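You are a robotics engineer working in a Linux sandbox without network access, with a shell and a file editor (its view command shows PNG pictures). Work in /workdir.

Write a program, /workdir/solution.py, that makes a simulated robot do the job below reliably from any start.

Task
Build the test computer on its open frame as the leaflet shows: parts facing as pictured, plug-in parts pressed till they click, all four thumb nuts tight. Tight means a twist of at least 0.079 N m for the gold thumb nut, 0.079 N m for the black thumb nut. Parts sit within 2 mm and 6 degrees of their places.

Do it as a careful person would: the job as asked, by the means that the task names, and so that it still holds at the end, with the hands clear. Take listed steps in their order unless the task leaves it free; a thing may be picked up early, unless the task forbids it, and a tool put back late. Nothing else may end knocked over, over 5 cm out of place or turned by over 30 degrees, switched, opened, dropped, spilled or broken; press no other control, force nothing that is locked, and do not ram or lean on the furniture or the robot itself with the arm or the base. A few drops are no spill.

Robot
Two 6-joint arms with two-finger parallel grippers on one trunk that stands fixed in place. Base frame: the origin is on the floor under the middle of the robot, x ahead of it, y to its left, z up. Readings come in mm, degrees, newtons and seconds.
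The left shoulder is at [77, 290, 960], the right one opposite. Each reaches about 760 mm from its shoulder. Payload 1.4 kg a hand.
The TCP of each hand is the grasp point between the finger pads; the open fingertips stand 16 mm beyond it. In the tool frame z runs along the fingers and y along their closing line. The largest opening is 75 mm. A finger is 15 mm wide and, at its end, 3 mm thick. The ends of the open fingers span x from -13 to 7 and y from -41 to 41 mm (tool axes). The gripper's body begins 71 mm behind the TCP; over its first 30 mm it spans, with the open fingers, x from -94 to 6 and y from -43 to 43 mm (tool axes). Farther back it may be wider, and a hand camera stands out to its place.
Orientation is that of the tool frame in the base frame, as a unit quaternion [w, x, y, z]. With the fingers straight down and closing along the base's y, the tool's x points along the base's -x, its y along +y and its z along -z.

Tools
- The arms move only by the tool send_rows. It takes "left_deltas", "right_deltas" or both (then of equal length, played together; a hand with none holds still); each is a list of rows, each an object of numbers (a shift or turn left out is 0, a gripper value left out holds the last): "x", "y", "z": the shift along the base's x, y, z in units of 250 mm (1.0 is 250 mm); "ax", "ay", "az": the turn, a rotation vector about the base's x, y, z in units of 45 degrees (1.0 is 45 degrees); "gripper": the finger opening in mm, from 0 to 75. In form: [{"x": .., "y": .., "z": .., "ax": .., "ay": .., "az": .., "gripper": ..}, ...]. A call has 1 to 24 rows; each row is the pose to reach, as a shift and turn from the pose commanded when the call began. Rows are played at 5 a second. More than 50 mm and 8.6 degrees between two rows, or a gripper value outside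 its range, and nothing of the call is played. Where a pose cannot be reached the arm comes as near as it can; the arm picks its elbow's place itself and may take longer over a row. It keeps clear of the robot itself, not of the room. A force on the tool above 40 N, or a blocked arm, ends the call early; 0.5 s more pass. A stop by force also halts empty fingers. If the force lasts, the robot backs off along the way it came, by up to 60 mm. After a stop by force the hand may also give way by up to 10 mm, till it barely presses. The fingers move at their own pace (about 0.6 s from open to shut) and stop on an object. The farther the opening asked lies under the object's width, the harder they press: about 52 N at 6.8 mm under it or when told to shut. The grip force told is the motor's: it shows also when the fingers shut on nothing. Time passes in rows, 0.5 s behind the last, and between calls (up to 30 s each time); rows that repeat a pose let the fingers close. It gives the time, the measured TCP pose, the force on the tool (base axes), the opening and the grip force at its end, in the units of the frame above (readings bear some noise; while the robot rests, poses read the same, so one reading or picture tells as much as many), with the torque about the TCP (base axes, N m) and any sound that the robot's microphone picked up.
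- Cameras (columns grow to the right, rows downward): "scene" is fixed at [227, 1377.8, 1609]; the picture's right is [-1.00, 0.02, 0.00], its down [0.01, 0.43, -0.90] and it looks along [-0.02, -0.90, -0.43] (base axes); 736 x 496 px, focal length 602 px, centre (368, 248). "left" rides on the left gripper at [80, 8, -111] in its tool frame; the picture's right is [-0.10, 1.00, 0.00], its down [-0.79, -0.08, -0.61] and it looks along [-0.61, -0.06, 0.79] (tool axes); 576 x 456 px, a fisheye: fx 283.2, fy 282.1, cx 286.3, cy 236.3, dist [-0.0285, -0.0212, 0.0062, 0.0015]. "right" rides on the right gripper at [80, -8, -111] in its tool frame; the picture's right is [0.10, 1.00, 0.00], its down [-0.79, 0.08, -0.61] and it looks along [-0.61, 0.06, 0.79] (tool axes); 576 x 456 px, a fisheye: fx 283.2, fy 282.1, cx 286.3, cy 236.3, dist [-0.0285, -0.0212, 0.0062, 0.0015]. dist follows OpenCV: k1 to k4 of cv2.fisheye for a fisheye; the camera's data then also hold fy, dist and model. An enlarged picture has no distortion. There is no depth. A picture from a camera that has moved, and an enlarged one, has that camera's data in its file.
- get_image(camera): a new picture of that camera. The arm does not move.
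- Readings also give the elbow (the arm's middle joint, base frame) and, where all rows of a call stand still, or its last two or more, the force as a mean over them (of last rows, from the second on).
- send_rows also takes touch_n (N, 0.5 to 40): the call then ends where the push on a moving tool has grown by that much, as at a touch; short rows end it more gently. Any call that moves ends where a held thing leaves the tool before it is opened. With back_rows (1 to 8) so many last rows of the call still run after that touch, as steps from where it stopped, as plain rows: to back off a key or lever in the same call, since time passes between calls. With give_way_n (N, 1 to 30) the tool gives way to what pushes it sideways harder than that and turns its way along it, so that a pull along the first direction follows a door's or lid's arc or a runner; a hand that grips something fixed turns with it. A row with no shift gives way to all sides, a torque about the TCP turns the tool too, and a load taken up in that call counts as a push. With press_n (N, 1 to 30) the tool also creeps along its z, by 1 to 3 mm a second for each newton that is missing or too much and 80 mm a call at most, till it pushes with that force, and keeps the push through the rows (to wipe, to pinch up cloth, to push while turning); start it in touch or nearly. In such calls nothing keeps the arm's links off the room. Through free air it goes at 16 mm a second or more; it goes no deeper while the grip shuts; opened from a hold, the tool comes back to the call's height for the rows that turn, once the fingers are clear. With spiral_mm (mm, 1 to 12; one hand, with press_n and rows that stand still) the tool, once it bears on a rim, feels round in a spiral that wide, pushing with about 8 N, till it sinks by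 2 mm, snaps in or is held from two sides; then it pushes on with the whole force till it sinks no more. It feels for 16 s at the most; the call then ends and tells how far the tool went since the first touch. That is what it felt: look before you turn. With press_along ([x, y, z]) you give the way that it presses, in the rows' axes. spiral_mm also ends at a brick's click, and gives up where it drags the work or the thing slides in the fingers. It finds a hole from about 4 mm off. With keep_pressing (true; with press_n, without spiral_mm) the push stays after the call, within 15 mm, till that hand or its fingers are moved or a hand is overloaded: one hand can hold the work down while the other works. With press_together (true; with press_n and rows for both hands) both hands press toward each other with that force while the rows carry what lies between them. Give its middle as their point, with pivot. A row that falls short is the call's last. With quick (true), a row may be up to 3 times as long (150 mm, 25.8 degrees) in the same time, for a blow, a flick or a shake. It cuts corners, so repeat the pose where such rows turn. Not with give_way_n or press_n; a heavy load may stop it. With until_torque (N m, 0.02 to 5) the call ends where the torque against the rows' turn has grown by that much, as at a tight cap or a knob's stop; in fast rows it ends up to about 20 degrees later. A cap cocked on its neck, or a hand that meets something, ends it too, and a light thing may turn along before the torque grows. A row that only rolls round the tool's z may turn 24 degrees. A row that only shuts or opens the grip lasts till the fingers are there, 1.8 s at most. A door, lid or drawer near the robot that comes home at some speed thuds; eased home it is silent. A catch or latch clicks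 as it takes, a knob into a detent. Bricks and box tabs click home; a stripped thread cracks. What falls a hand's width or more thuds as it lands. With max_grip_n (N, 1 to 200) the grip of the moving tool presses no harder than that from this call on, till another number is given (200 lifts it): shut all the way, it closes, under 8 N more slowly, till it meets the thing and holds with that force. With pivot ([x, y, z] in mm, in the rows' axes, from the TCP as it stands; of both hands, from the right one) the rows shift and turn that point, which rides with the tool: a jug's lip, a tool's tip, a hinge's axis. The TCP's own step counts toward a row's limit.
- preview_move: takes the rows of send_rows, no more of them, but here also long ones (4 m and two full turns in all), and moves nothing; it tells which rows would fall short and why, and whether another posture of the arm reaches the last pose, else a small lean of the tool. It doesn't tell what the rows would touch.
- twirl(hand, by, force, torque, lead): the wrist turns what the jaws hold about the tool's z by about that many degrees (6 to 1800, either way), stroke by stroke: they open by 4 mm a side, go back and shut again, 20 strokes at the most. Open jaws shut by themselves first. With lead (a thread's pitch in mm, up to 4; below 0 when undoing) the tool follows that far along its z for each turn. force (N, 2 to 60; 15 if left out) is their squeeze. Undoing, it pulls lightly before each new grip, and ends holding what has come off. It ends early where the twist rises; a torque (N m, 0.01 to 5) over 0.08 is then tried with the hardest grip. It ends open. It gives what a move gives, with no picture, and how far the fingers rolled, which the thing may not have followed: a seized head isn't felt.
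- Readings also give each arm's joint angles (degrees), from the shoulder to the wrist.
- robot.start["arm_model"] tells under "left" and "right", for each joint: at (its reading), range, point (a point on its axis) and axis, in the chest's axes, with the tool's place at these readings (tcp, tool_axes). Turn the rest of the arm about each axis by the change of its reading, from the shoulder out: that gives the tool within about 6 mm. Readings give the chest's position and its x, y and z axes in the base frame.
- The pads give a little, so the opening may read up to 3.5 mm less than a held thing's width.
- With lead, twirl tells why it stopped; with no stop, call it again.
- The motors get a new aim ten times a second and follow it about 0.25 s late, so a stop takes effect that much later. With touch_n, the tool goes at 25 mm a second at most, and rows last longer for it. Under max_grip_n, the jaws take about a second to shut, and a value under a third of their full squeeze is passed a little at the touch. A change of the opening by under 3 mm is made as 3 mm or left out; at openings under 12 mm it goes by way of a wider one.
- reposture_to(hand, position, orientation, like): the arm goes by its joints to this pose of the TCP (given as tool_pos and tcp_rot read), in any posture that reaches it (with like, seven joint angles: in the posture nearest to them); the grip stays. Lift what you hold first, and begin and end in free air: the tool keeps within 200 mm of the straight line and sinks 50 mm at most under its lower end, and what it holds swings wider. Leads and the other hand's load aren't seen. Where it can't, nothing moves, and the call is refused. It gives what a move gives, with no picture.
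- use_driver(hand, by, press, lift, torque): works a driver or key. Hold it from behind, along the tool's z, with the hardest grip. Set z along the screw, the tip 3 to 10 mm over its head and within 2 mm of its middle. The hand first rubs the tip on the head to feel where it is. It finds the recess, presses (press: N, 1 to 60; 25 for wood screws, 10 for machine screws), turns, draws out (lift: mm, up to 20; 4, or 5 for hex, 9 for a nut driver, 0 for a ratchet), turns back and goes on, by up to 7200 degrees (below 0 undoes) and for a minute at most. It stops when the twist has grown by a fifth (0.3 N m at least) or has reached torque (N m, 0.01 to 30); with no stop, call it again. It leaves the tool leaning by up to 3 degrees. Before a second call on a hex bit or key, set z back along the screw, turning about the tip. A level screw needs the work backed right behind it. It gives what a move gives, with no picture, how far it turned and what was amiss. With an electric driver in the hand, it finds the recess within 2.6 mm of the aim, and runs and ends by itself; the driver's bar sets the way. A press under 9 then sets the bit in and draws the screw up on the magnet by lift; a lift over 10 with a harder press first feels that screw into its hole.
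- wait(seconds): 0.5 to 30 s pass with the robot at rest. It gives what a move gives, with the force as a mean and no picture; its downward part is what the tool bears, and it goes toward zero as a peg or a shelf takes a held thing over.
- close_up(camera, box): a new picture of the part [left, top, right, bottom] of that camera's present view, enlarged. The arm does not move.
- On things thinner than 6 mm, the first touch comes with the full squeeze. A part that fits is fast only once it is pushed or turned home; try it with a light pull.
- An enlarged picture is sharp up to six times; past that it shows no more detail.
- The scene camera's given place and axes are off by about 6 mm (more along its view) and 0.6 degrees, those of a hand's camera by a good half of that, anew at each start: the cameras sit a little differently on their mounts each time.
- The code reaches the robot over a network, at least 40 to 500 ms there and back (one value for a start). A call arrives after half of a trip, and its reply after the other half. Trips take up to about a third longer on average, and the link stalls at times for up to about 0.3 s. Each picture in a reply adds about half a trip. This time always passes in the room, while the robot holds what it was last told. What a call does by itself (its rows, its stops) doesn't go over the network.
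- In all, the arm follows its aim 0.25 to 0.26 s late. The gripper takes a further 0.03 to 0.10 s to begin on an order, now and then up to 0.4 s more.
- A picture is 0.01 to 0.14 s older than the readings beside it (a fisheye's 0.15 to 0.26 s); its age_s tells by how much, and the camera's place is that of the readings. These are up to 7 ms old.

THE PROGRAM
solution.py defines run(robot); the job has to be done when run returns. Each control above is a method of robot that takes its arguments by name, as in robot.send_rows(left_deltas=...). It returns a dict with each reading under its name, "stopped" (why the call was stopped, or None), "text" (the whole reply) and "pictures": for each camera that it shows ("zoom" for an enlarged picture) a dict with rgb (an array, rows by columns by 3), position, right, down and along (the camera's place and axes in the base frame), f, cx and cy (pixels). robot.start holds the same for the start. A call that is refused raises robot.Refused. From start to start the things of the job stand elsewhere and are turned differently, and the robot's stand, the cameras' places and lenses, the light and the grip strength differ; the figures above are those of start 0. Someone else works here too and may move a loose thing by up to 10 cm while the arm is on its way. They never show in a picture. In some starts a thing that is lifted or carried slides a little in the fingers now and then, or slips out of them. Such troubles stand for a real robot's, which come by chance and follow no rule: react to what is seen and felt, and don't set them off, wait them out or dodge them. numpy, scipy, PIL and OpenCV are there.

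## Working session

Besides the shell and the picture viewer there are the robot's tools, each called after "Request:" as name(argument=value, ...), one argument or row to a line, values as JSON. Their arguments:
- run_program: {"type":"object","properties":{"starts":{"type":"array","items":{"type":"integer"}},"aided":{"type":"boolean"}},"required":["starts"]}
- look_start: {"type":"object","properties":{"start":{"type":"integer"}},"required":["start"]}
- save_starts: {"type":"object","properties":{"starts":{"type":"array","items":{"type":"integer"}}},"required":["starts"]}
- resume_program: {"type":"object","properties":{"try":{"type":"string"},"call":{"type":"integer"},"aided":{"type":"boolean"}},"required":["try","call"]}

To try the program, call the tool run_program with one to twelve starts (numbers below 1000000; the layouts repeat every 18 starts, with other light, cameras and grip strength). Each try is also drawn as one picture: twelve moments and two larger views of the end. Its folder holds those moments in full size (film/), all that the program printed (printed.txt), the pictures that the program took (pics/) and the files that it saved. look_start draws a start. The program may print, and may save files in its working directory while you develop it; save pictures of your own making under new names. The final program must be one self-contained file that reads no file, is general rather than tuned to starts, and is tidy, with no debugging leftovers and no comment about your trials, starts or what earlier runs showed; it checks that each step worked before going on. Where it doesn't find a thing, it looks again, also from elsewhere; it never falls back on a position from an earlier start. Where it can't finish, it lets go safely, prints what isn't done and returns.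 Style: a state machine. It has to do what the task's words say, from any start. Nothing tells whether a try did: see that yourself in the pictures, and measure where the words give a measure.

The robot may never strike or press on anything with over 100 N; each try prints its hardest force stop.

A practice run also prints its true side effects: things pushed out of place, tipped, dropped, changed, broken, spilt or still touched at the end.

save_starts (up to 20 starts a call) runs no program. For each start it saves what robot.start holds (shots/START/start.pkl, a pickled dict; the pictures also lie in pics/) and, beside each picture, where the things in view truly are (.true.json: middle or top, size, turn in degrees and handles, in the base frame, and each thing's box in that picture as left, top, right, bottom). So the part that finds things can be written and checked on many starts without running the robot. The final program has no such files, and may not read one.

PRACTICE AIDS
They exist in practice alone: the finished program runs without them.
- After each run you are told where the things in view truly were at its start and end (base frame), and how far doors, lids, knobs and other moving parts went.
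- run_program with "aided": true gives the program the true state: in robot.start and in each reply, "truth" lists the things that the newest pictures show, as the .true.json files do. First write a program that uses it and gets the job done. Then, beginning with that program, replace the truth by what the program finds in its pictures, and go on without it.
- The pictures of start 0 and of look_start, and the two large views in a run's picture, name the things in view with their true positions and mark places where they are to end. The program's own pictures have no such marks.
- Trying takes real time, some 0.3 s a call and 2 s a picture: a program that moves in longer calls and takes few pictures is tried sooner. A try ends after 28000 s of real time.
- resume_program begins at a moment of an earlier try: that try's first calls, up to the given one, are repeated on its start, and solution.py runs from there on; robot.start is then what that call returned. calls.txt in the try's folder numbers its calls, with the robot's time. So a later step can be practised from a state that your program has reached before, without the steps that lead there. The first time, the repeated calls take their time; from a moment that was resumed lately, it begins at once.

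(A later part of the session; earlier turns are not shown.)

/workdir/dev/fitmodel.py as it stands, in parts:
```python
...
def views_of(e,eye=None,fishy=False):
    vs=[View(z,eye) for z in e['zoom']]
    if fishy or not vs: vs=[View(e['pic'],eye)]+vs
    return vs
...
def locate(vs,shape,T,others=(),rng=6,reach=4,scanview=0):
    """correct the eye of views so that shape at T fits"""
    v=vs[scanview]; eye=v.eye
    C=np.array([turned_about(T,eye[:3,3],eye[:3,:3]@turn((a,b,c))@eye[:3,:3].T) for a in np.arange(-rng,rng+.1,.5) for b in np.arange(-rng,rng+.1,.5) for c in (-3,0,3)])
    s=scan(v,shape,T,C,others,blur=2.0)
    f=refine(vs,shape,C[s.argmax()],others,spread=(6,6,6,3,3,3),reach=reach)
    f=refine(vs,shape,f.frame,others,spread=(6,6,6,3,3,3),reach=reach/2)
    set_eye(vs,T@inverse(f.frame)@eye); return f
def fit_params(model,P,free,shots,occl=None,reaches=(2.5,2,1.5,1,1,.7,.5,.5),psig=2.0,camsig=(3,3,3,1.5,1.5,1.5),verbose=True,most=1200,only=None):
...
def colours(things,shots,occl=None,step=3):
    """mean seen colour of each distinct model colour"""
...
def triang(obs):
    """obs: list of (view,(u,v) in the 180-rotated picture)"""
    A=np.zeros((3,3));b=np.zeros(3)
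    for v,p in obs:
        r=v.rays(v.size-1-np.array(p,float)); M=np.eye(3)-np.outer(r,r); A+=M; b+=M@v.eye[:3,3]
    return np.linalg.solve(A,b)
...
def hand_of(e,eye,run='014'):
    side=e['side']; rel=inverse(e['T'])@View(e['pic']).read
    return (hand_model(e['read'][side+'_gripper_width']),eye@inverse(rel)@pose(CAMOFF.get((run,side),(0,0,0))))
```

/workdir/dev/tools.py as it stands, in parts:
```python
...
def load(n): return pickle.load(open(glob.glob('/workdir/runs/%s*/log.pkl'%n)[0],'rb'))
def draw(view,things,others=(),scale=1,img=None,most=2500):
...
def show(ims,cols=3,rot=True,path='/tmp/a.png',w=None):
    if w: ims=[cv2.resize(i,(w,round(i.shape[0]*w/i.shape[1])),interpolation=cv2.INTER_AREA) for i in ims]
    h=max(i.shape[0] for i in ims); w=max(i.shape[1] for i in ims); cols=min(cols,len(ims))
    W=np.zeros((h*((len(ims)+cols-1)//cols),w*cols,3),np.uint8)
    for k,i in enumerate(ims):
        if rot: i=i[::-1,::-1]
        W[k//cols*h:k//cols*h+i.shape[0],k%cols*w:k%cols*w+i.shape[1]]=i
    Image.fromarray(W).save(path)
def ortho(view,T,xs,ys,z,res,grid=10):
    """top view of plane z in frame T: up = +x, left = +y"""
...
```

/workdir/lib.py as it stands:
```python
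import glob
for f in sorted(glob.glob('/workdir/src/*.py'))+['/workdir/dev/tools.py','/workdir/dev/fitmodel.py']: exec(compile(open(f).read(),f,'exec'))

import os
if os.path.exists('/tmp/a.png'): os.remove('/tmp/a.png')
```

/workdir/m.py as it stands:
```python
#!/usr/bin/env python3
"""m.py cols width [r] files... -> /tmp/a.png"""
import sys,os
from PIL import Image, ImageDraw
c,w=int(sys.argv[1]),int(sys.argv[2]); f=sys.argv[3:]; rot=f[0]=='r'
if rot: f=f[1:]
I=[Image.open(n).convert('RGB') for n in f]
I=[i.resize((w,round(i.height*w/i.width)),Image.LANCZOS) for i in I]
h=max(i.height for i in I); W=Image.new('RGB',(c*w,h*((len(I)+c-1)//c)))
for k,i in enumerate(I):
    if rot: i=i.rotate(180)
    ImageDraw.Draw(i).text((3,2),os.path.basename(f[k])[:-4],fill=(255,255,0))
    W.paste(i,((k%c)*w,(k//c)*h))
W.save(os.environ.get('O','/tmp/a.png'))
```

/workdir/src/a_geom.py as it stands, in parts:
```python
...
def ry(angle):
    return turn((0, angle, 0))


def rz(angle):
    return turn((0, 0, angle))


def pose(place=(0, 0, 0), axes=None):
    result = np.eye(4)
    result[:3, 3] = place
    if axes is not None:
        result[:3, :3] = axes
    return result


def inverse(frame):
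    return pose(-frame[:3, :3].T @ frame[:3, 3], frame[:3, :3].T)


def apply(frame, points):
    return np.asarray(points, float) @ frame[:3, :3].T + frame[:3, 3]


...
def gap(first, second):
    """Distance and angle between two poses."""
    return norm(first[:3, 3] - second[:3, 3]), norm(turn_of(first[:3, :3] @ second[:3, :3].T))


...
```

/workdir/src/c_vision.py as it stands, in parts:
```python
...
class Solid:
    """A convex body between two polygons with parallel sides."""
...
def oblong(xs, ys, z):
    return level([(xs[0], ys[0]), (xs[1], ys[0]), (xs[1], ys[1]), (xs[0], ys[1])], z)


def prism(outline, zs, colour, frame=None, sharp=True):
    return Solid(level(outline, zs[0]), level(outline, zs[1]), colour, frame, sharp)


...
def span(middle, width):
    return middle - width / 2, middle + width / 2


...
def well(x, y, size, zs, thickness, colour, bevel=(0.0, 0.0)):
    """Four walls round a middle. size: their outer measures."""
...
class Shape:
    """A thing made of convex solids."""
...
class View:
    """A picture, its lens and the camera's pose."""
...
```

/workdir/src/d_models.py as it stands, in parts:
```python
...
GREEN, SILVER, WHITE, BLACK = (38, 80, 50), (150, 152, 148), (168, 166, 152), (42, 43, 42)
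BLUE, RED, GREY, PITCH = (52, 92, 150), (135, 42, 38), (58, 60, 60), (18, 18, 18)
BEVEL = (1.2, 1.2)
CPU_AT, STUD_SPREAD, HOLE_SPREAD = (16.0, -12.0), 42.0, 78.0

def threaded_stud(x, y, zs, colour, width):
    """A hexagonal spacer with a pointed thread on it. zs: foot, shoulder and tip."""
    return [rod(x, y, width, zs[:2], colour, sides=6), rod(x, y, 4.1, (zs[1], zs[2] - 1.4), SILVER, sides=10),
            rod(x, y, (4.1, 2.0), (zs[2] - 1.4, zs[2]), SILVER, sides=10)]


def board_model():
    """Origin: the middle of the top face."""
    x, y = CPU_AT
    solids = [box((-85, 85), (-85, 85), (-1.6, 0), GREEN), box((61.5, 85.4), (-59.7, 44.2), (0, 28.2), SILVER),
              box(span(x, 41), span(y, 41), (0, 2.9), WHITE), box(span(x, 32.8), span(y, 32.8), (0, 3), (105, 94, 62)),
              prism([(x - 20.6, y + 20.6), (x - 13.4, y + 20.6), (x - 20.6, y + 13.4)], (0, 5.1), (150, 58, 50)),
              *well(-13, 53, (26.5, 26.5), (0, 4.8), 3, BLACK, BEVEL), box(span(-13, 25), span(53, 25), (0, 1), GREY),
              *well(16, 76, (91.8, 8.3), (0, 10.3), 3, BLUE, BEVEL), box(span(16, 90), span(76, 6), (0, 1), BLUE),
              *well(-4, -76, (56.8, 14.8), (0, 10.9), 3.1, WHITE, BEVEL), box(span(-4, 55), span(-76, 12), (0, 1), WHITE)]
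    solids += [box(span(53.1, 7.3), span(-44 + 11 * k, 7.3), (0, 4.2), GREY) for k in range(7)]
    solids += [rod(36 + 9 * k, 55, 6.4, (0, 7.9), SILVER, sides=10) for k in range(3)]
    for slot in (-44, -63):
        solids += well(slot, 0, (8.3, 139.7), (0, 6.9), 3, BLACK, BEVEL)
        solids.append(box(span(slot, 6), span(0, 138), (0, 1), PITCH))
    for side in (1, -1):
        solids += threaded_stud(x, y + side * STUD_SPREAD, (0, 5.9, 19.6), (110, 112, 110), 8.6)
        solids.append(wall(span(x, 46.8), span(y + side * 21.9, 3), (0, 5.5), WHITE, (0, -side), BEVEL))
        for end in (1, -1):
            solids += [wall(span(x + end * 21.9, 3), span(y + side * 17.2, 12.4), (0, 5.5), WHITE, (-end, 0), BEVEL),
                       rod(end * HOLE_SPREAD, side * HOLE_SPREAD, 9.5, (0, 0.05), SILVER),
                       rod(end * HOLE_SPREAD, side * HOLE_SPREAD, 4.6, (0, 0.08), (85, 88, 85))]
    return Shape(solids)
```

View /tmp/b.png

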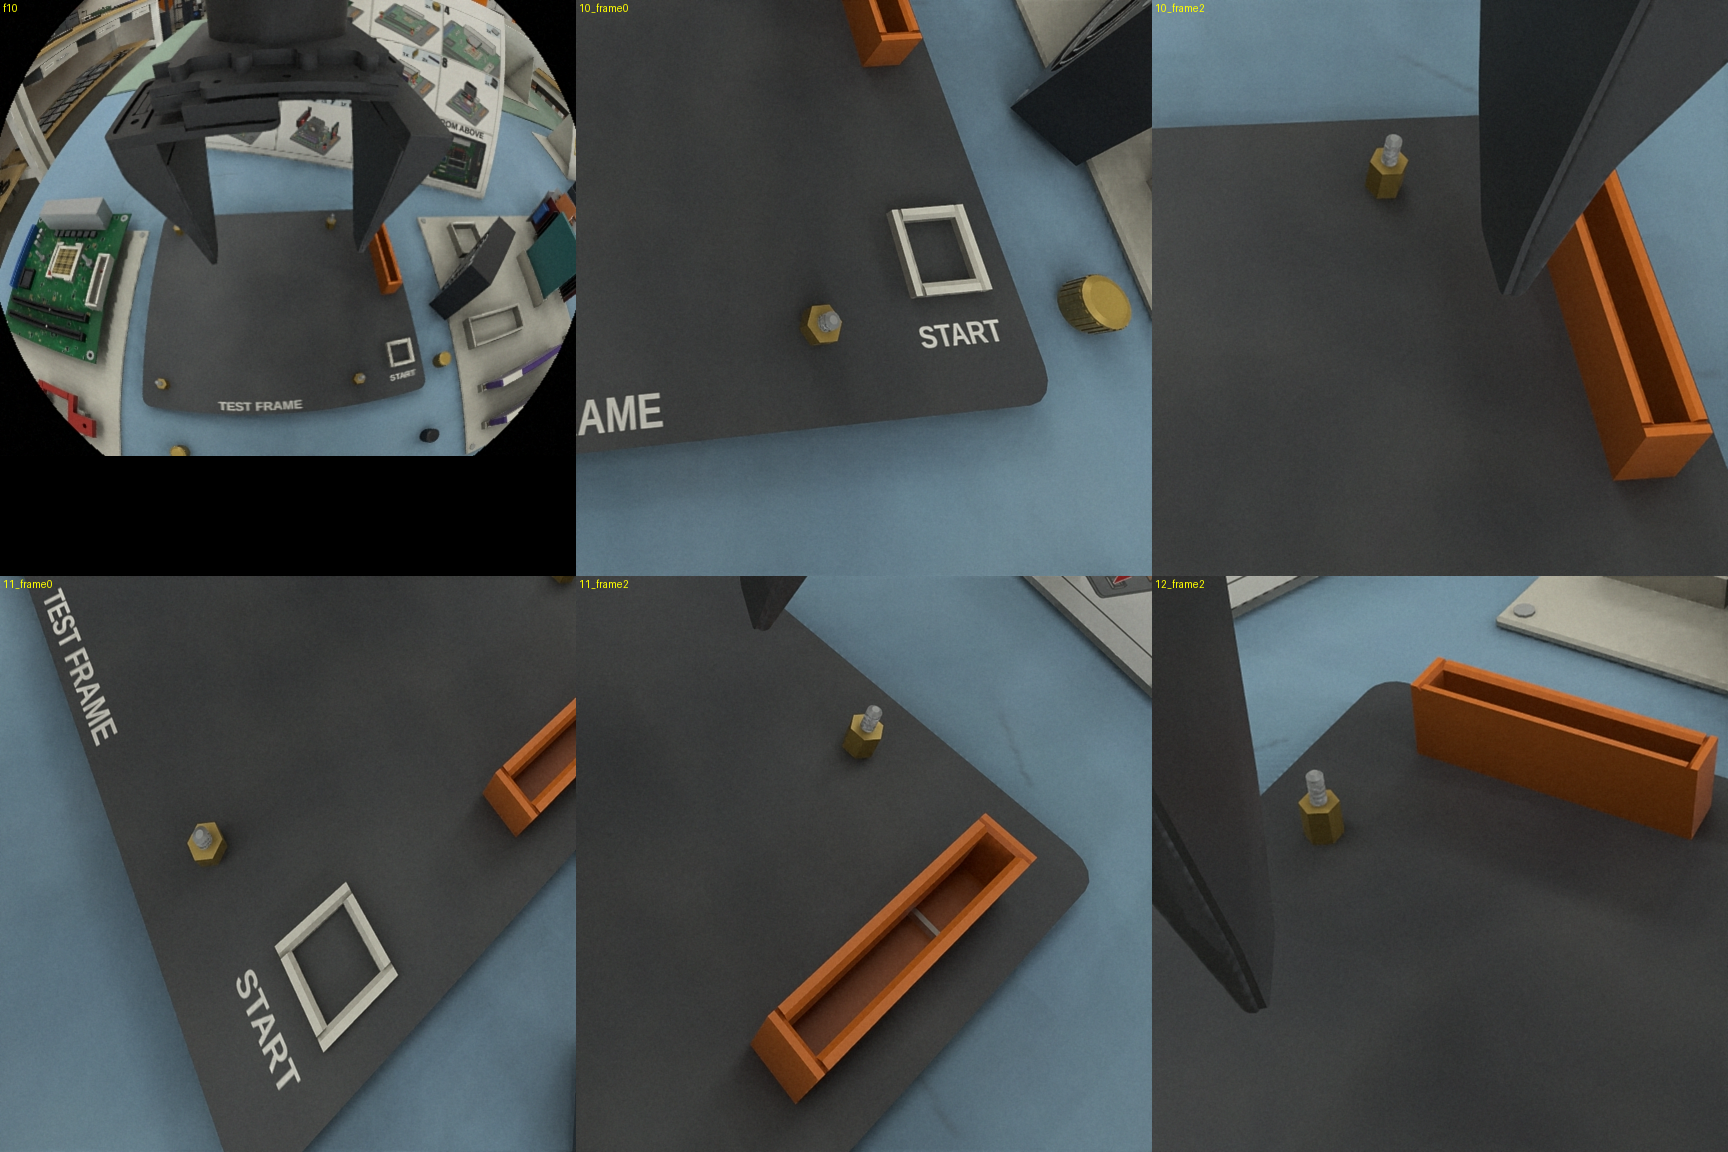

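```bash
cd /workdir && cat >> src/d_models.py <<'EOF'


def processor_model():
    def cut(half, corner):
        return [(half, half), (corner - half, half), (-half, half - corner), (-half, -half), (half, -half)]

    stripe = [(-16.6, 5.7), (-5.7, 16.6), (-9.4, 16.6), (-16.6, 9.4)]
    return Shape([prism(cut(20, 7), (0, 1.6), GREEN), prism(cut(18.5, 7.3), (1.6, 4.7), SILVER),
                  prism(stripe, (4.7, 4.75), (165, 60, 54))])


def contact_frame_model():
    solids = well(0, 0, (54, 54), (0, 7), 8, RED, BEVEL)
    for side in (1, -1):
        solids += [box((-9, 9), span(side * 38.5, 25), (0, 7), RED),
                   rod(0, side * STUD_SPREAD, 4.7, (6.9, 7.03), (50, 22, 20))]
    return Shape(solids)
EOF
cat > /tmp/t.py <<'EOF'
exec(open('lib.py').read())
st,L=load('014'); E=[L[i] for i in (10,11,12)]
B=board_model(); ims=[]; eyes=[]
for e in E:
    vs=views_of(e,fishy=True); f=locate(vs[:1],B,pose((515,395,761.6)),[hand_of(e,vs[0].eye)]); print(f.support,gap(vs[0].eye,vs[0].read)); eyes.append(vs[0].eye)
    ims.append(ortho(vs[0],pose((507,146,0),rz(2)),(-120,120),(-140,140),750,.48,20))
show(ims,rot=False)
V=[[View(z,eye) for z in e['zoom']] for e,eye in zip(E,eyes)]
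F=inverse(pose((507,146,740),rz(2)))
for name,obs in dict(studtip=[(V[0][2],(242,138)),(V[1][2],(298,135)),(V[2][2],(162,198))],dockcorner=[(V[0][2],(493,427)),(V[1][2],(196,435)),(V[2][2],(545,182))],dockfoot=[(V[0][2],(463,479)),(V[1][2],(176,469)),(V[2][2],(540,262))],start=[(V[0][0],(415,289)),(V[1][0],(323,475))]).items(): print(name,apply(F,triang(obs)))
EOF
python3 /tmp/t.py
```

```text
0.7681105954584254 (2.4140509526528966, 3.1739313505629503)
0.7505549395284523 (12.976687033503781, 4.069112733269163)
0.7785683452366016 (17.870110834861112, 7.944365014082844)
studtip [ 73.36 -56.53  44.72]
dockcorner [ -7.84 -88.84  60.36]
dockfoot [ -8.47 -90.03  37.7 ]
start [ -74.18 -108.53   15.33]
```

View /tmp/a.png

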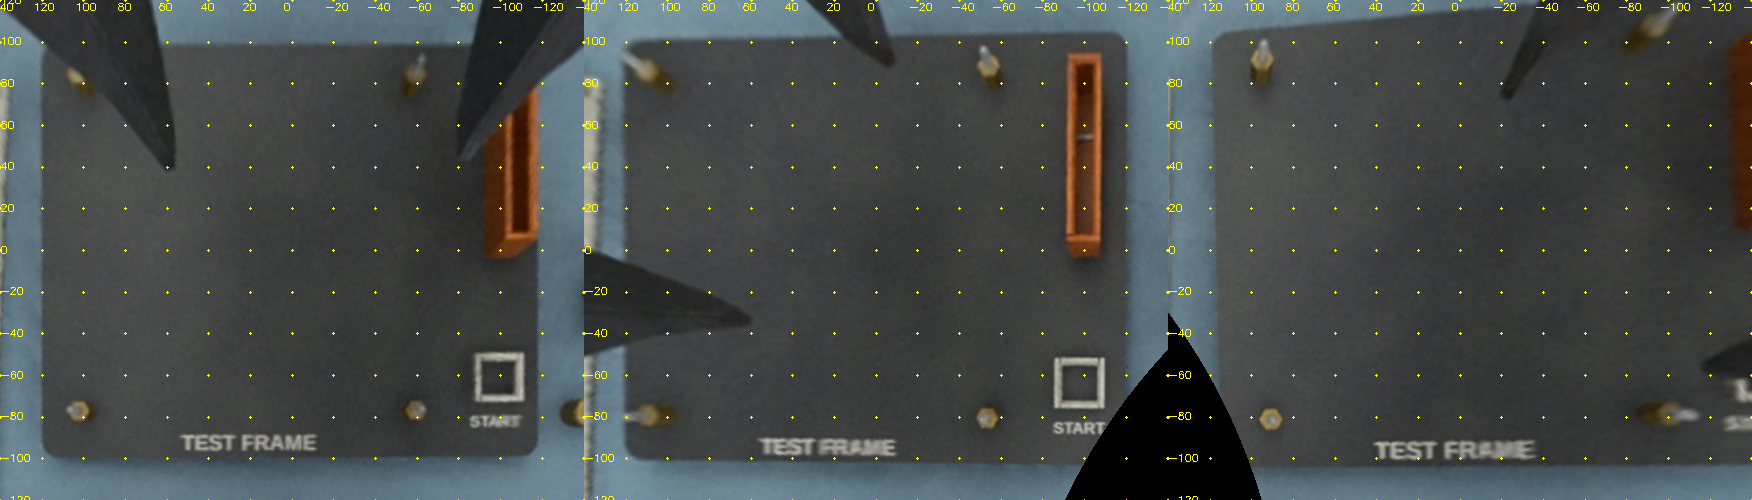

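```bash
cd /workdir && cat > dev/m_frame.py <<'EOF'
exec(open('lib.py').read())
st,L=load('014'); E=[L[i] for i in (10,11,12)]
PLATE=(62,63,62); BRASS=(135,110,50); ORANGE=(170,90,42)
def rounded(a,b,r):
    t=np.radians(np.linspace(0,90,4)); q=np.c_[np.cos(t),np.sin(t)]
    return np.vstack([(q@rz(90*k)[:2,:2].T)*r+np.array(s)*(a-r,b-r) for k,s in enumerate(((1,1),(-1,1),(-1,-1),(1,-1)))])
def frame(g):
    z=g['z']
    S=[prism(rounded(99,119,g['r']),(g['z0'],z),PLATE)]
    for a in (1,-1):
        for b in (1,-1): S+=threaded_stud(g['sx']+a*78,g['sy']+b*78,(z,z+g['sh'],z+(g['st'] if a<0 else g['su'])),BRASS,g['sw'])
    S+=well(g['dx'],g['dy'],(g['dl'],g['dw']),(z,z+g['dh']),3,ORANGE,BEVEL)+[box(span(g['dx'],g['dl']-1),span(g['dy'],g['dw']-1),(z,z+1),(90,50,30))]
    S+=well(g['bx'],g['by'],(g['bw'],g['bw']),(z,z+g['bh']),3,WHITE,BEVEL)
    return Shape(S)
P=dict(z=11,z0=5,r=8,sx=0,sy=20,sh=12,st=22,su=22,sw=9,dx=36,dy=-99,dl=77,dw=14,dh=22,bx=-60,by=-99,bw=22.5,bh=6,fx=0,fy=0,fa=0,ty=0)
B=board_model()
def model(g): return [(frame(g),pose((507+g['fx'],146+g['fy'],740),rz(2+g['fa']))),(B,pose((515,395,761.6)))]
shots=[views_of(e,fishy=True) for e in E]
for e,vs in zip(E,shots):
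    M=model(P); f=locate(vs,*M[0],[hand_of(e,vs[0].eye)]+M[1:]); print(f.support,gap(vs[0].eye,vs[0].read))
occ=lambda si:[hand_of(E[si],shots[si][0].eye)]
P=fit_params(model,P,[],shots,occ,reaches=(4,3,2),most=300)
P=fit_params(model,P,list(P),shots,occ,reaches=(3,2,2,1.5,1,.7,.5,.5),most=800)
colours(model(P)[:1],shots,occ)
show([draw(shots[i][j],model(P),occ(i)) for i,j in ((0,1),(1,2),(1,3),(2,1),(2,3),(2,4))])
EOF
python3 dev/m_frame.py; O=/tmp/b.png ./m.py 4 432 r /tmp/s014/1{3,4,5,6}_small0.png /tmp/s014/1{3,4,5,6}_small1.png /tmp/s014/1{3,4,5,6}_small2.png
```

```text
0.5597824947023899 (3.7010379526633863, 3.3900310216575416)
0.5913503146335893 (8.75632801123721, 3.3513293362163834)
0.5609831425826224 (4.310924854203461, 2.8246868960090743)
support 0.73 rms px 1.46

support 0.75 rms px 0.61
z=10.98(±0.2), z0=5.00(±2.0), r=7.68(±0.2), sx=0.71, sy=19.87, sh=9.19, st=18.37, su=17.91, sw=9.23, dx=34.81, dy=-100.25, dl=76.16, dw=13.80, dh=21.75, bx=-61.34, by=-98.27, bw=22.49, bh=5.18, fx=0.10(±0.3), fy=1.45(±0.2), fa=0.19, ty=0.00(±2.0)
(40, 42, 44) top None side [42. 44. 43.] 24234
(62, 63, 62) top [59. 60. 60.] side None 282604
(135, 110, 50) top [124. 106.  61.] side [62. 52. 25.] 1677
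(150, 152, 148) top [133. 134. 131.] side [109. 109. 102.] 632
(168, 166, 152) top [174. 174. 160.] side [70. 68. 61.] 1381
(170, 90, 42) top [170.  96.  45.] side [77. 38. 10.] 11216
(90, 50, 30) top [78. 45. 28.] side None 1302
```

View /tmp/a.png

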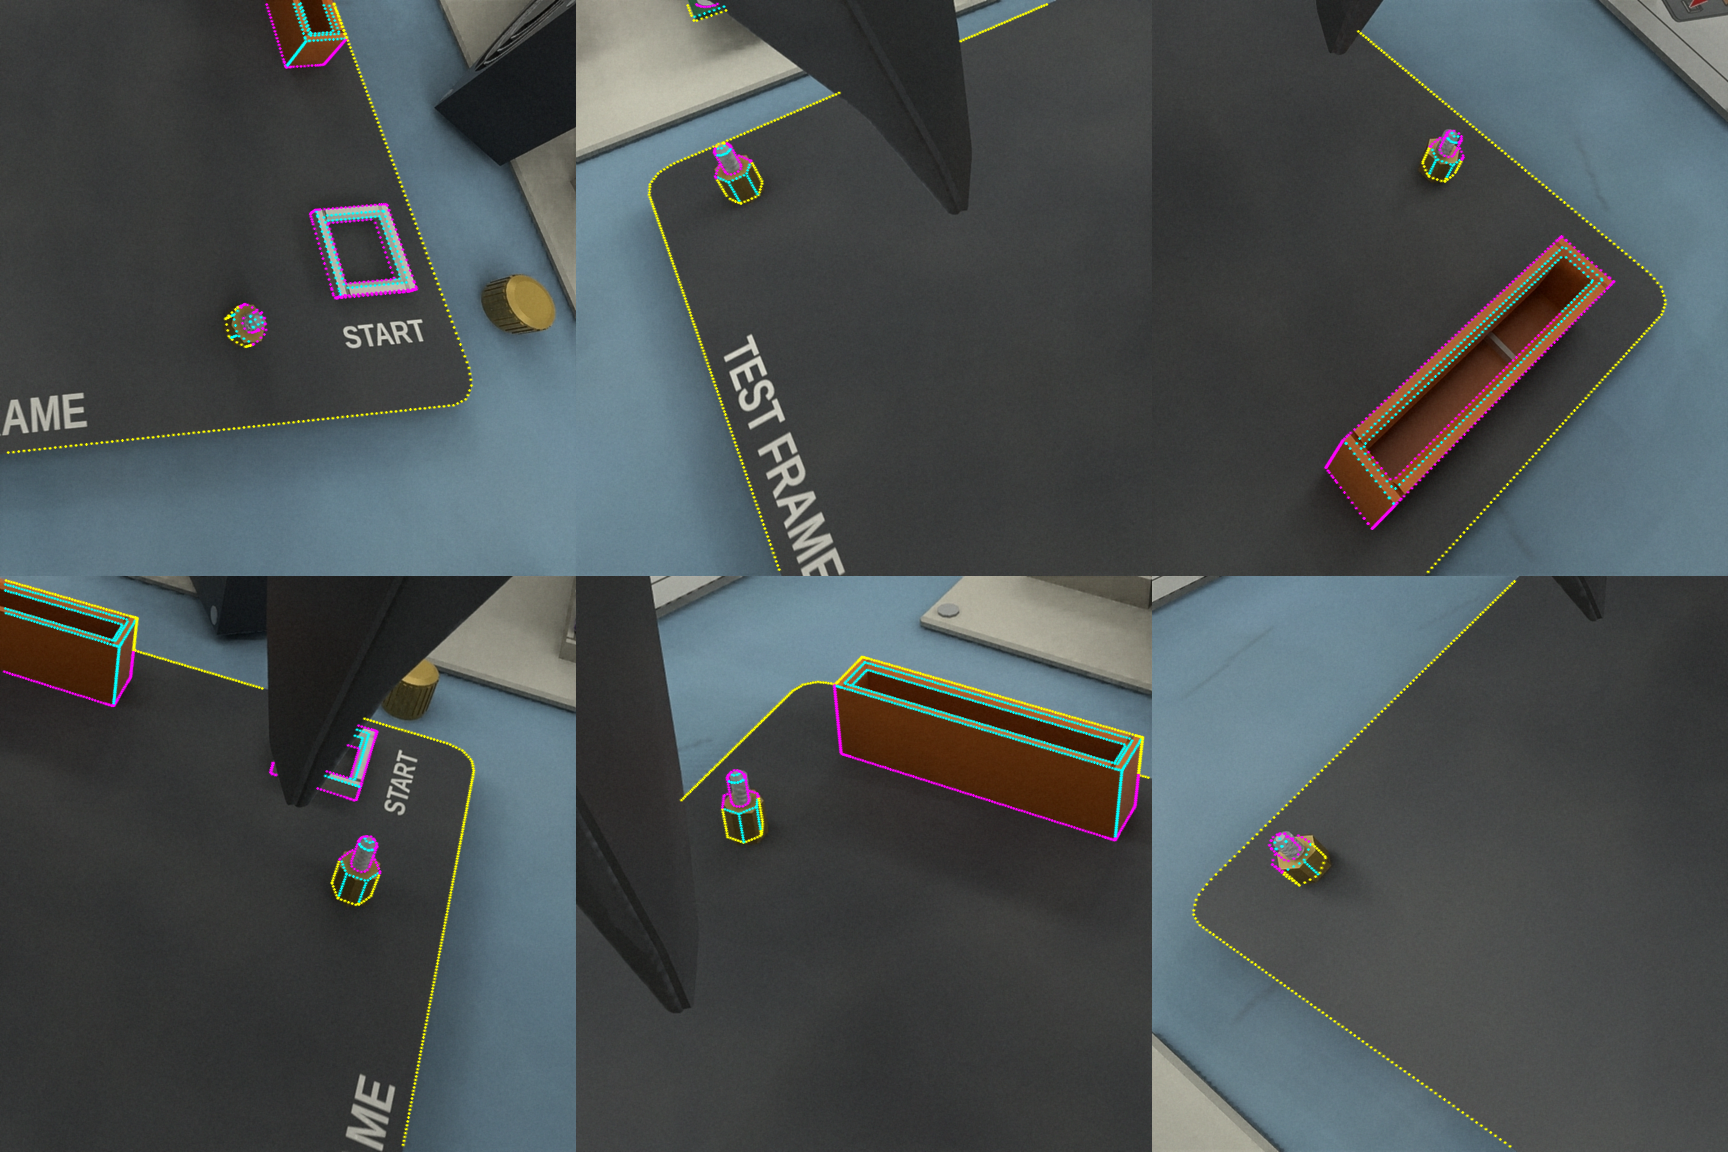

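View /tmp/b.png

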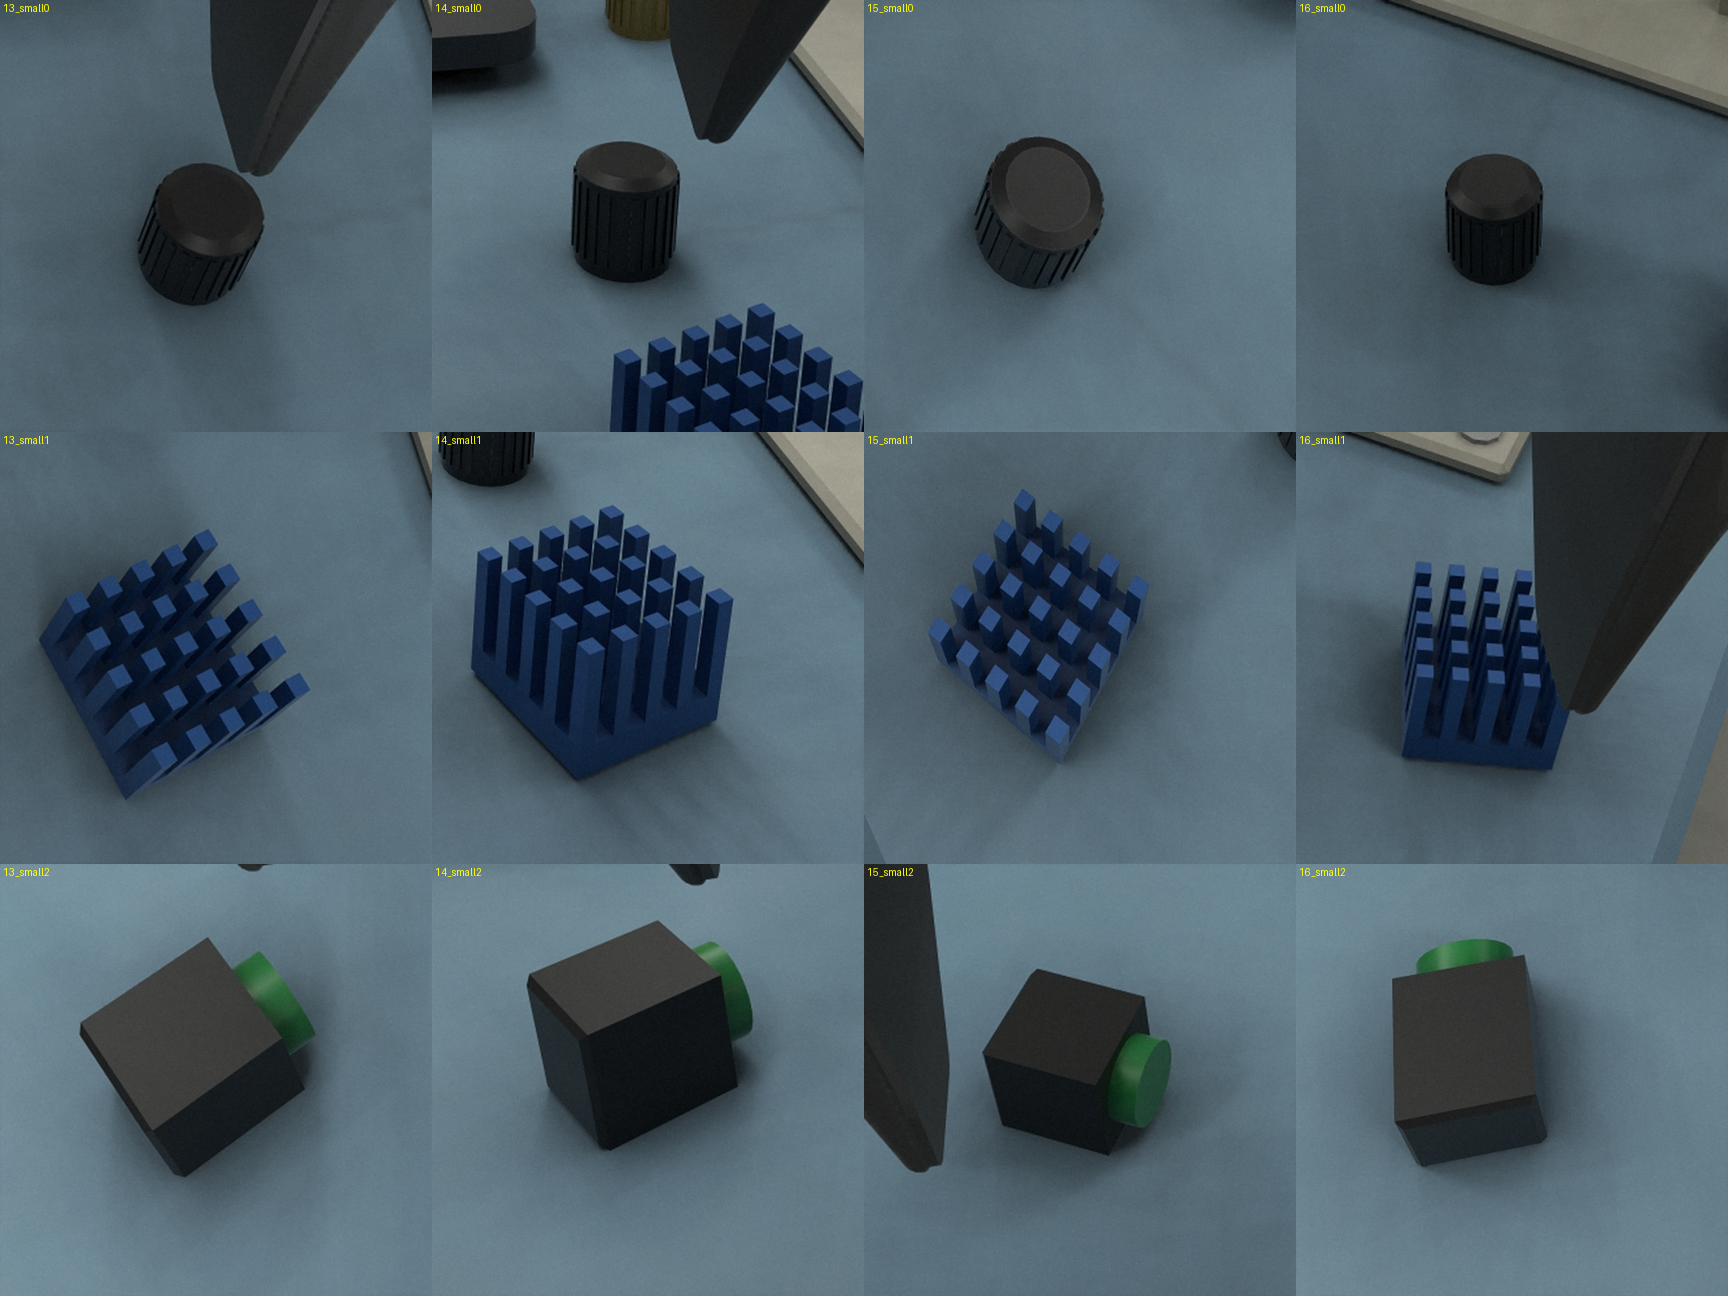

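```bash
cd /workdir && python3 - <<'EOF'
s=open('src/d_models.py').read()
s=s.replace("def threaded_stud(x, y, zs, colour, width):","def threaded_stud(x, y, zs, colour, width, start):").replace("colour, sides=6), rod(x, y, 4.1","colour, sides=6, start=start),\n            rod(x, y, 4.1").replace("(110, 112, 110), 8.6)","(110, 112, 110), 8.6, 0)")
open('src/d_models.py','w').write(s)
s=open('dev/m_frame.py').read()
s=s.replace("BRASS,g['sw'])","BRASS,g['sw'],30)").replace("rounded(99,119,","rounded(g['pa'],g['pb'],").replace("sh=12,st=22,su=22","pa=99,pb=119,sh=10,st=19,su=19").replace("dx=36,dy=-99","dx=35,dy=-100").replace("bx=-60,by=-99","bx=-62,by=-98")
open('dev/m_frame.py','w').write(s)
EOF
python3 dev/m_frame.py | head -8
cat > dev/m_small.py <<'EOF'
exec(open('lib.py').read())
st,L=load('014'); E=[L[i] for i in (13,14,15,16)]
def nut(g): return Shape([rod(0,0,g['nd'],(0,g['nh']),BLACK),rod(0,0,(g['nd'],g['nt']),(g['nh'],g['nz']),BLACK)])
def sink(g):
    C=(45,65,112); S=[box(span(0,g['w']),span(0,g['w']),(0,g['b']),(30,42,75))]; p=(g['w']-g['pw'])/4
    return Shape(S+[box(span(p*i,g['pw']),span(p*j,g['pw']),(g['b'],g['h']),C) for i in range(-2,3) for j in range(-2,3)])
def button(g):
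    w=span(0,g['bw']); c=span(0,g['bw']-2*g['bc'])
    return Shape([Solid(oblong(c,c,0),oblong(w,w,g['bc']),GREY),box(w,w,(g['bc'],g['bh']),GREY),rod(0,0,g['cd'],(g['bh'],g['ch']),(50,120,65))])
P=dict(nd=14,nh=13.5,nt=10,nz=15,w=20,b=4,pw=2.2,h=18,bw=16,bc=1,bh=17,cd=11,ch=21,nx=362,ny=23,hx=312,hy=23,ha=-159,bx=341,by=128,ba=-52)
def model(g): return [(sink(g),pose((g['hx'],g['hy'],740),rz(g['ha']))),(nut(g),pose((g['nx'],g['ny'],740))),(button(g),pose((g['bx'],g['by'],748),rz(g['ba'])@ry(90))@pose((0,0,-10.5)))]
shots=[views_of(e,fishy=True) for e in E]
for e,vs in zip(E,shots):
    M=model(P); f=locate(vs,*M[0],[hand_of(e,vs[0].eye)]+M[1:]); print(f.support,gap(vs[0].eye,vs[0].read))
occ=lambda si:[hand_of(E[si],shots[si][0].eye)]
P=fit_params(model,P,[],shots,occ,reaches=(8,6,4,3,2),most=300)
P=fit_params(model,P,list(P),shots,occ,reaches=(2,1.5,1,.7,.5,.5),most=800)
colours(model(P),shots,occ)
show([draw(shots[i][j],model(P),occ(i)) for j in (1,2,3) for i in (0,1,2,3)],4,w=400)
EOF
python3 dev/m_small.py
```

```text
0.706359435329062 (1.977209983327534, 3.106904038851994)
0.7131328103149527 (6.581408031760815, 3.017097409052742)
0.6722464962818506 (7.411577699152803, 2.7849209536138315)
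support 0.79 rms px 1.04

support 0.79 rms px 0.54
z=10.24(±0.2), z0=5.00(±2.0), r=7.89(±0.2), sx=0.02, sy=19.97, pa=99.94, pb=119.94, sh=10.14, st=19.34, su=19.30, sw=9.82, dx=34.99, dy=-101.01, dl=76.77, dw=13.89, dh=22.01, bx=-61.95, by=-99.02, bw=22.65, bh=5.21, fx=-0.02(±0.3), fy=0.69(±0.2), fa=0.06, ty=0.00(±2.0)
(40, 42, 44) top None side [42. 44. 43.] 24234
0.6435584234732024 (7.169249143504142, 2.826704100077355)
0.6264179527176104 (3.1548890858044216, 2.6311385992835965)
0.6519918226716765 (8.113193274682109, 3.5646997305514505)
0.5331847079178966 (33.33018388502724, 7.635416592509078)
support 0.79 rms px 2.87

support 0.76 rms px 0.66
nd=13.55, nh=13.89, nt=13.58, nz=13.88, w=20.18, b=4.83, pw=2.07, h=17.79, bw=16.09, bc=0.76, bh=17.12, cd=12.51, ch=21.16, nx=362.86(±1.0), ny=22.60(±1.0), hx=311.80(±1.0), hy=22.84(±1.0), ha=-158.56(±0.4), bx=340.52(±1.1), by=128.55(±1.0), ba=-52.06(±0.4)
(30, 42, 75) top [16. 27. 45.] side [18. 36. 62.] 8020
(40, 42, 44) top None side [34. 38. 39.] 22709
(42, 43, 42) top [42. 43. 42.] side [14. 19. 22.] 11239
(45, 65, 112) top [ 45.  74. 117.] side [ 9. 24. 47.] 25621
(50, 120, 65) top [ 45. 100.  57.] side [28. 64. 41.] 2482
(58, 60, 60) top [56. 57. 55.] side [18. 23. 26.] 22132
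```

View /tmp/a.png

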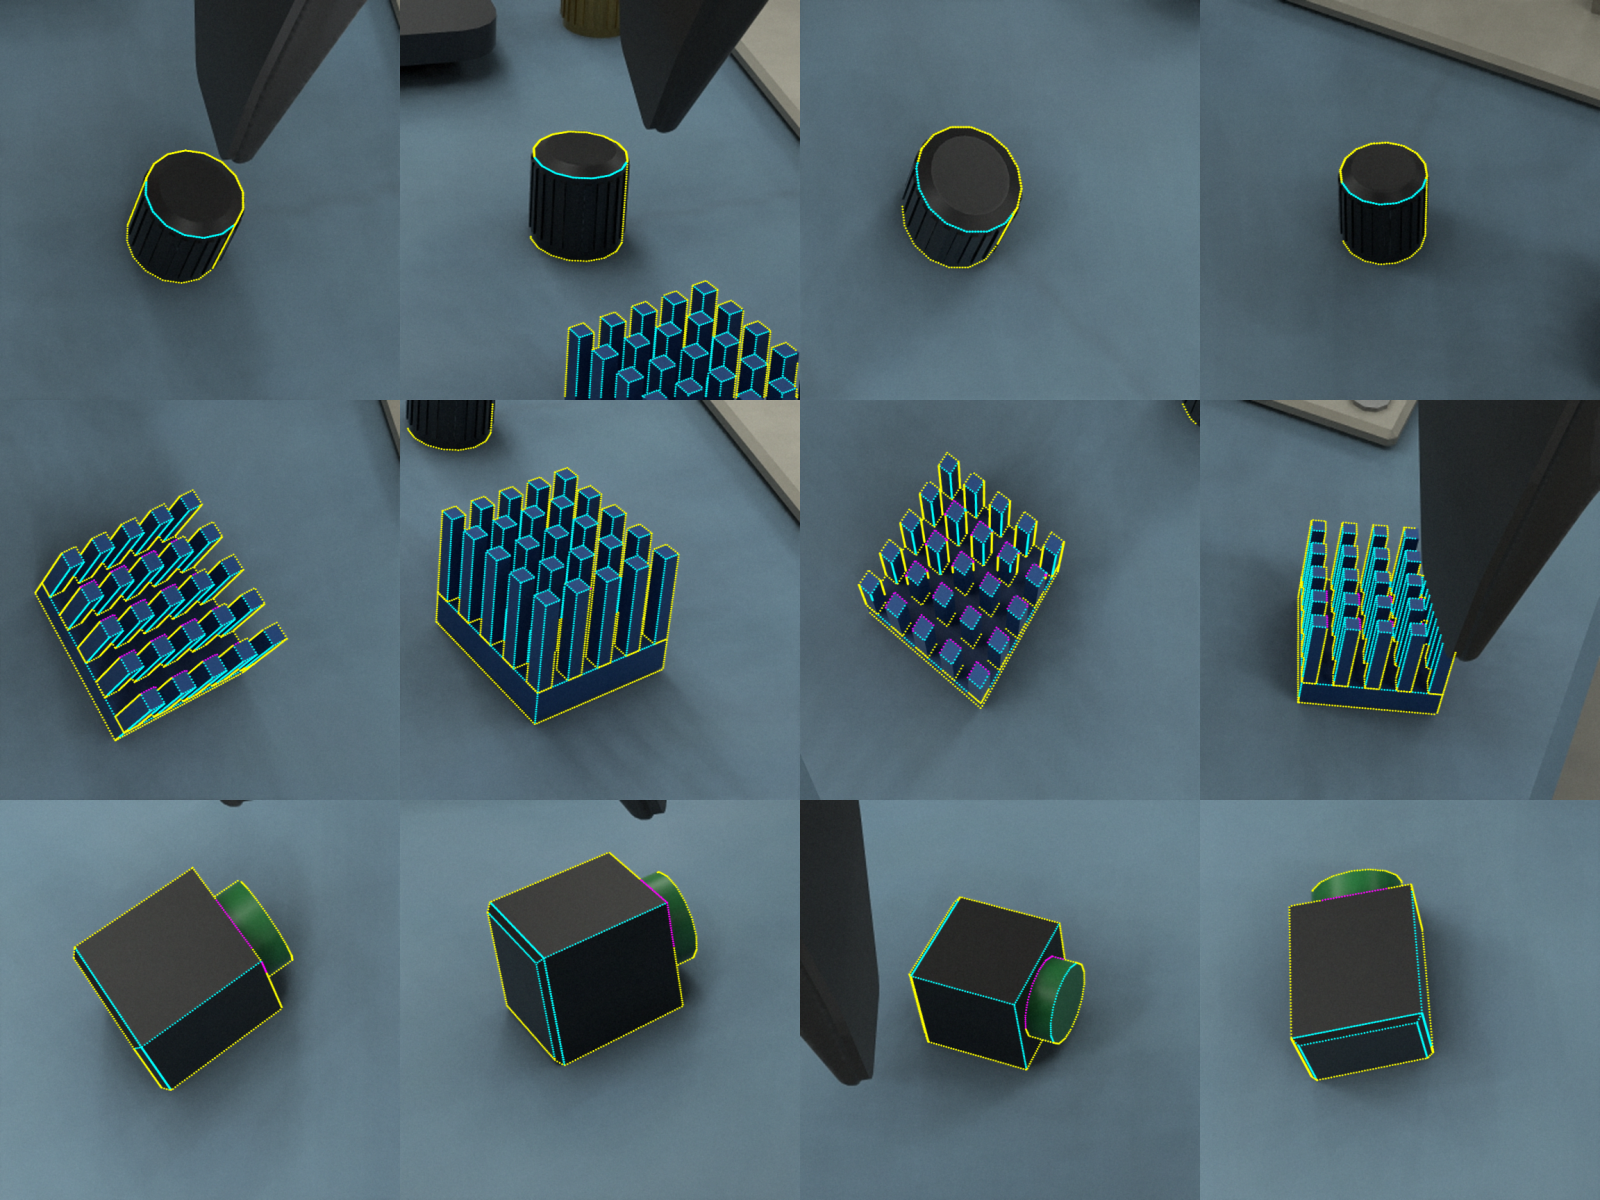

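```bash
cd /workdir && cat >> src/d_models.py <<'EOF'


PLATE_TOP, BOARD_ON_FRAME = 10.6, (0.0, 20.0, 22.2)


def frame_model():
    """Origin: on the bench under the middle of the plate."""
    arc = np.radians(np.linspace(0, 90, 4))
    arc = 8 * np.c_[np.cos(arc), np.sin(arc)]
    outline = np.vstack([arc @ rz(90 * k)[:2, :2].T + np.multiply(corner, (92, 112))
                         for k, corner in enumerate(((1, 1), (-1, 1), (-1, -1), (1, -1)))])
    z = PLATE_TOP
    solids = [prism(outline, (4.6, z), (60, 61, 61)), box((-88, 88), (-108, 108), (0, 4.6), None, sharp=False),
              *well(35, -101, (76.8, 13.9), (z, z + 22), 3, (170, 94, 44), BEVEL),
              box(span(35, 75), span(-101, 12), (z, z + 1), (80, 46, 28)),
              *well(-62, -99, (22.7, 22.7), (z, z + 5.2), 3, WHITE, BEVEL)]
    for x in (-HOLE_SPREAD, HOLE_SPREAD):
        for y in (-HOLE_SPREAD, HOLE_SPREAD):
            solids += threaded_stud(x, BOARD_ON_FRAME[1] + y, (z, z + 10, z + 19.3), BRASS, 9.8, 30)
    return Shape(solids)


def nut_model(colour):
    return Shape([rod(0, 0, 13.7, (0, 13.7), colour), rod(0, 0, (13.7, 10.2), (13.7, 15), colour)])


def heat_sink_model():
    pins = [box(span(4.5 * i, 2.1), span(4.5 * j, 2.1), (4.8, 17.9), (42, 70, 115))
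            for i in range(-2, 3) for j in range(-2, 3)]
    return Shape([box((-10, 10), (-10, 10), (0, 4.8), (26, 44, 76)), *pins])


def button_model():
    foot, body = (-7.2, 7.2), (-8, 8)
    return Shape([Solid(oblong(foot, foot, 0), oblong(body, body, 0.8), BLACK), box(body, body, (0.8, 17.1), BLACK),
                  rod(0, 0, 12.5, (17.1, 21.1), (46, 108, 60))])
EOF
sed -i 's/^BEVEL = (1.2, 1.2)/BRASS = (140, 118, 58)\nBEVEL = (1.2, 1.2)/' src/d_models.py
./m.py 3 576 r /tmp/s014/17_mem{0,2}.png /tmp/s014/18_mem{1,2}.png /tmp/s014/19_mem{0,2}.png
```

```text
(no output)
```

View /tmp/a.png

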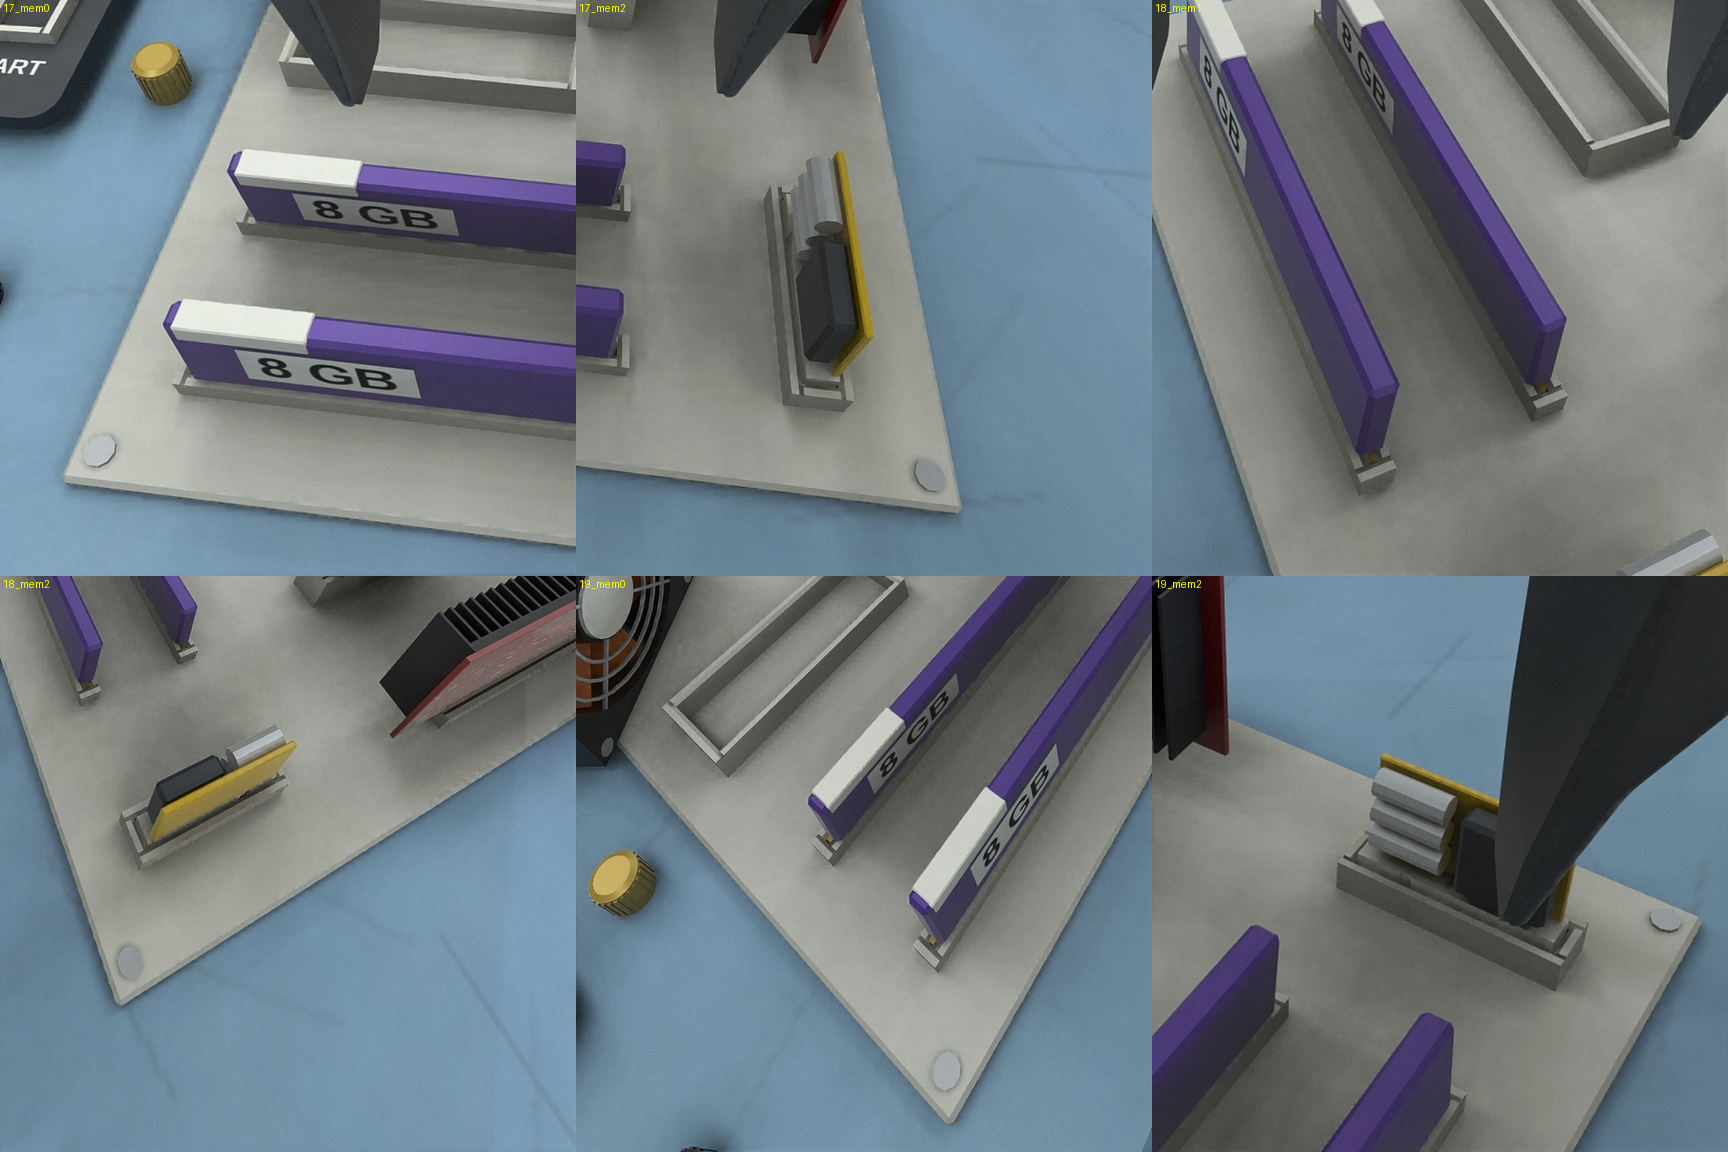

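```bash
cd /workdir && O=/tmp/b.png ./m.py 3 576 r /tmp/s012/{11,12,15,18,20}_mem0.png /tmp/s012/13_card0.png
```

```text
(no output)
```

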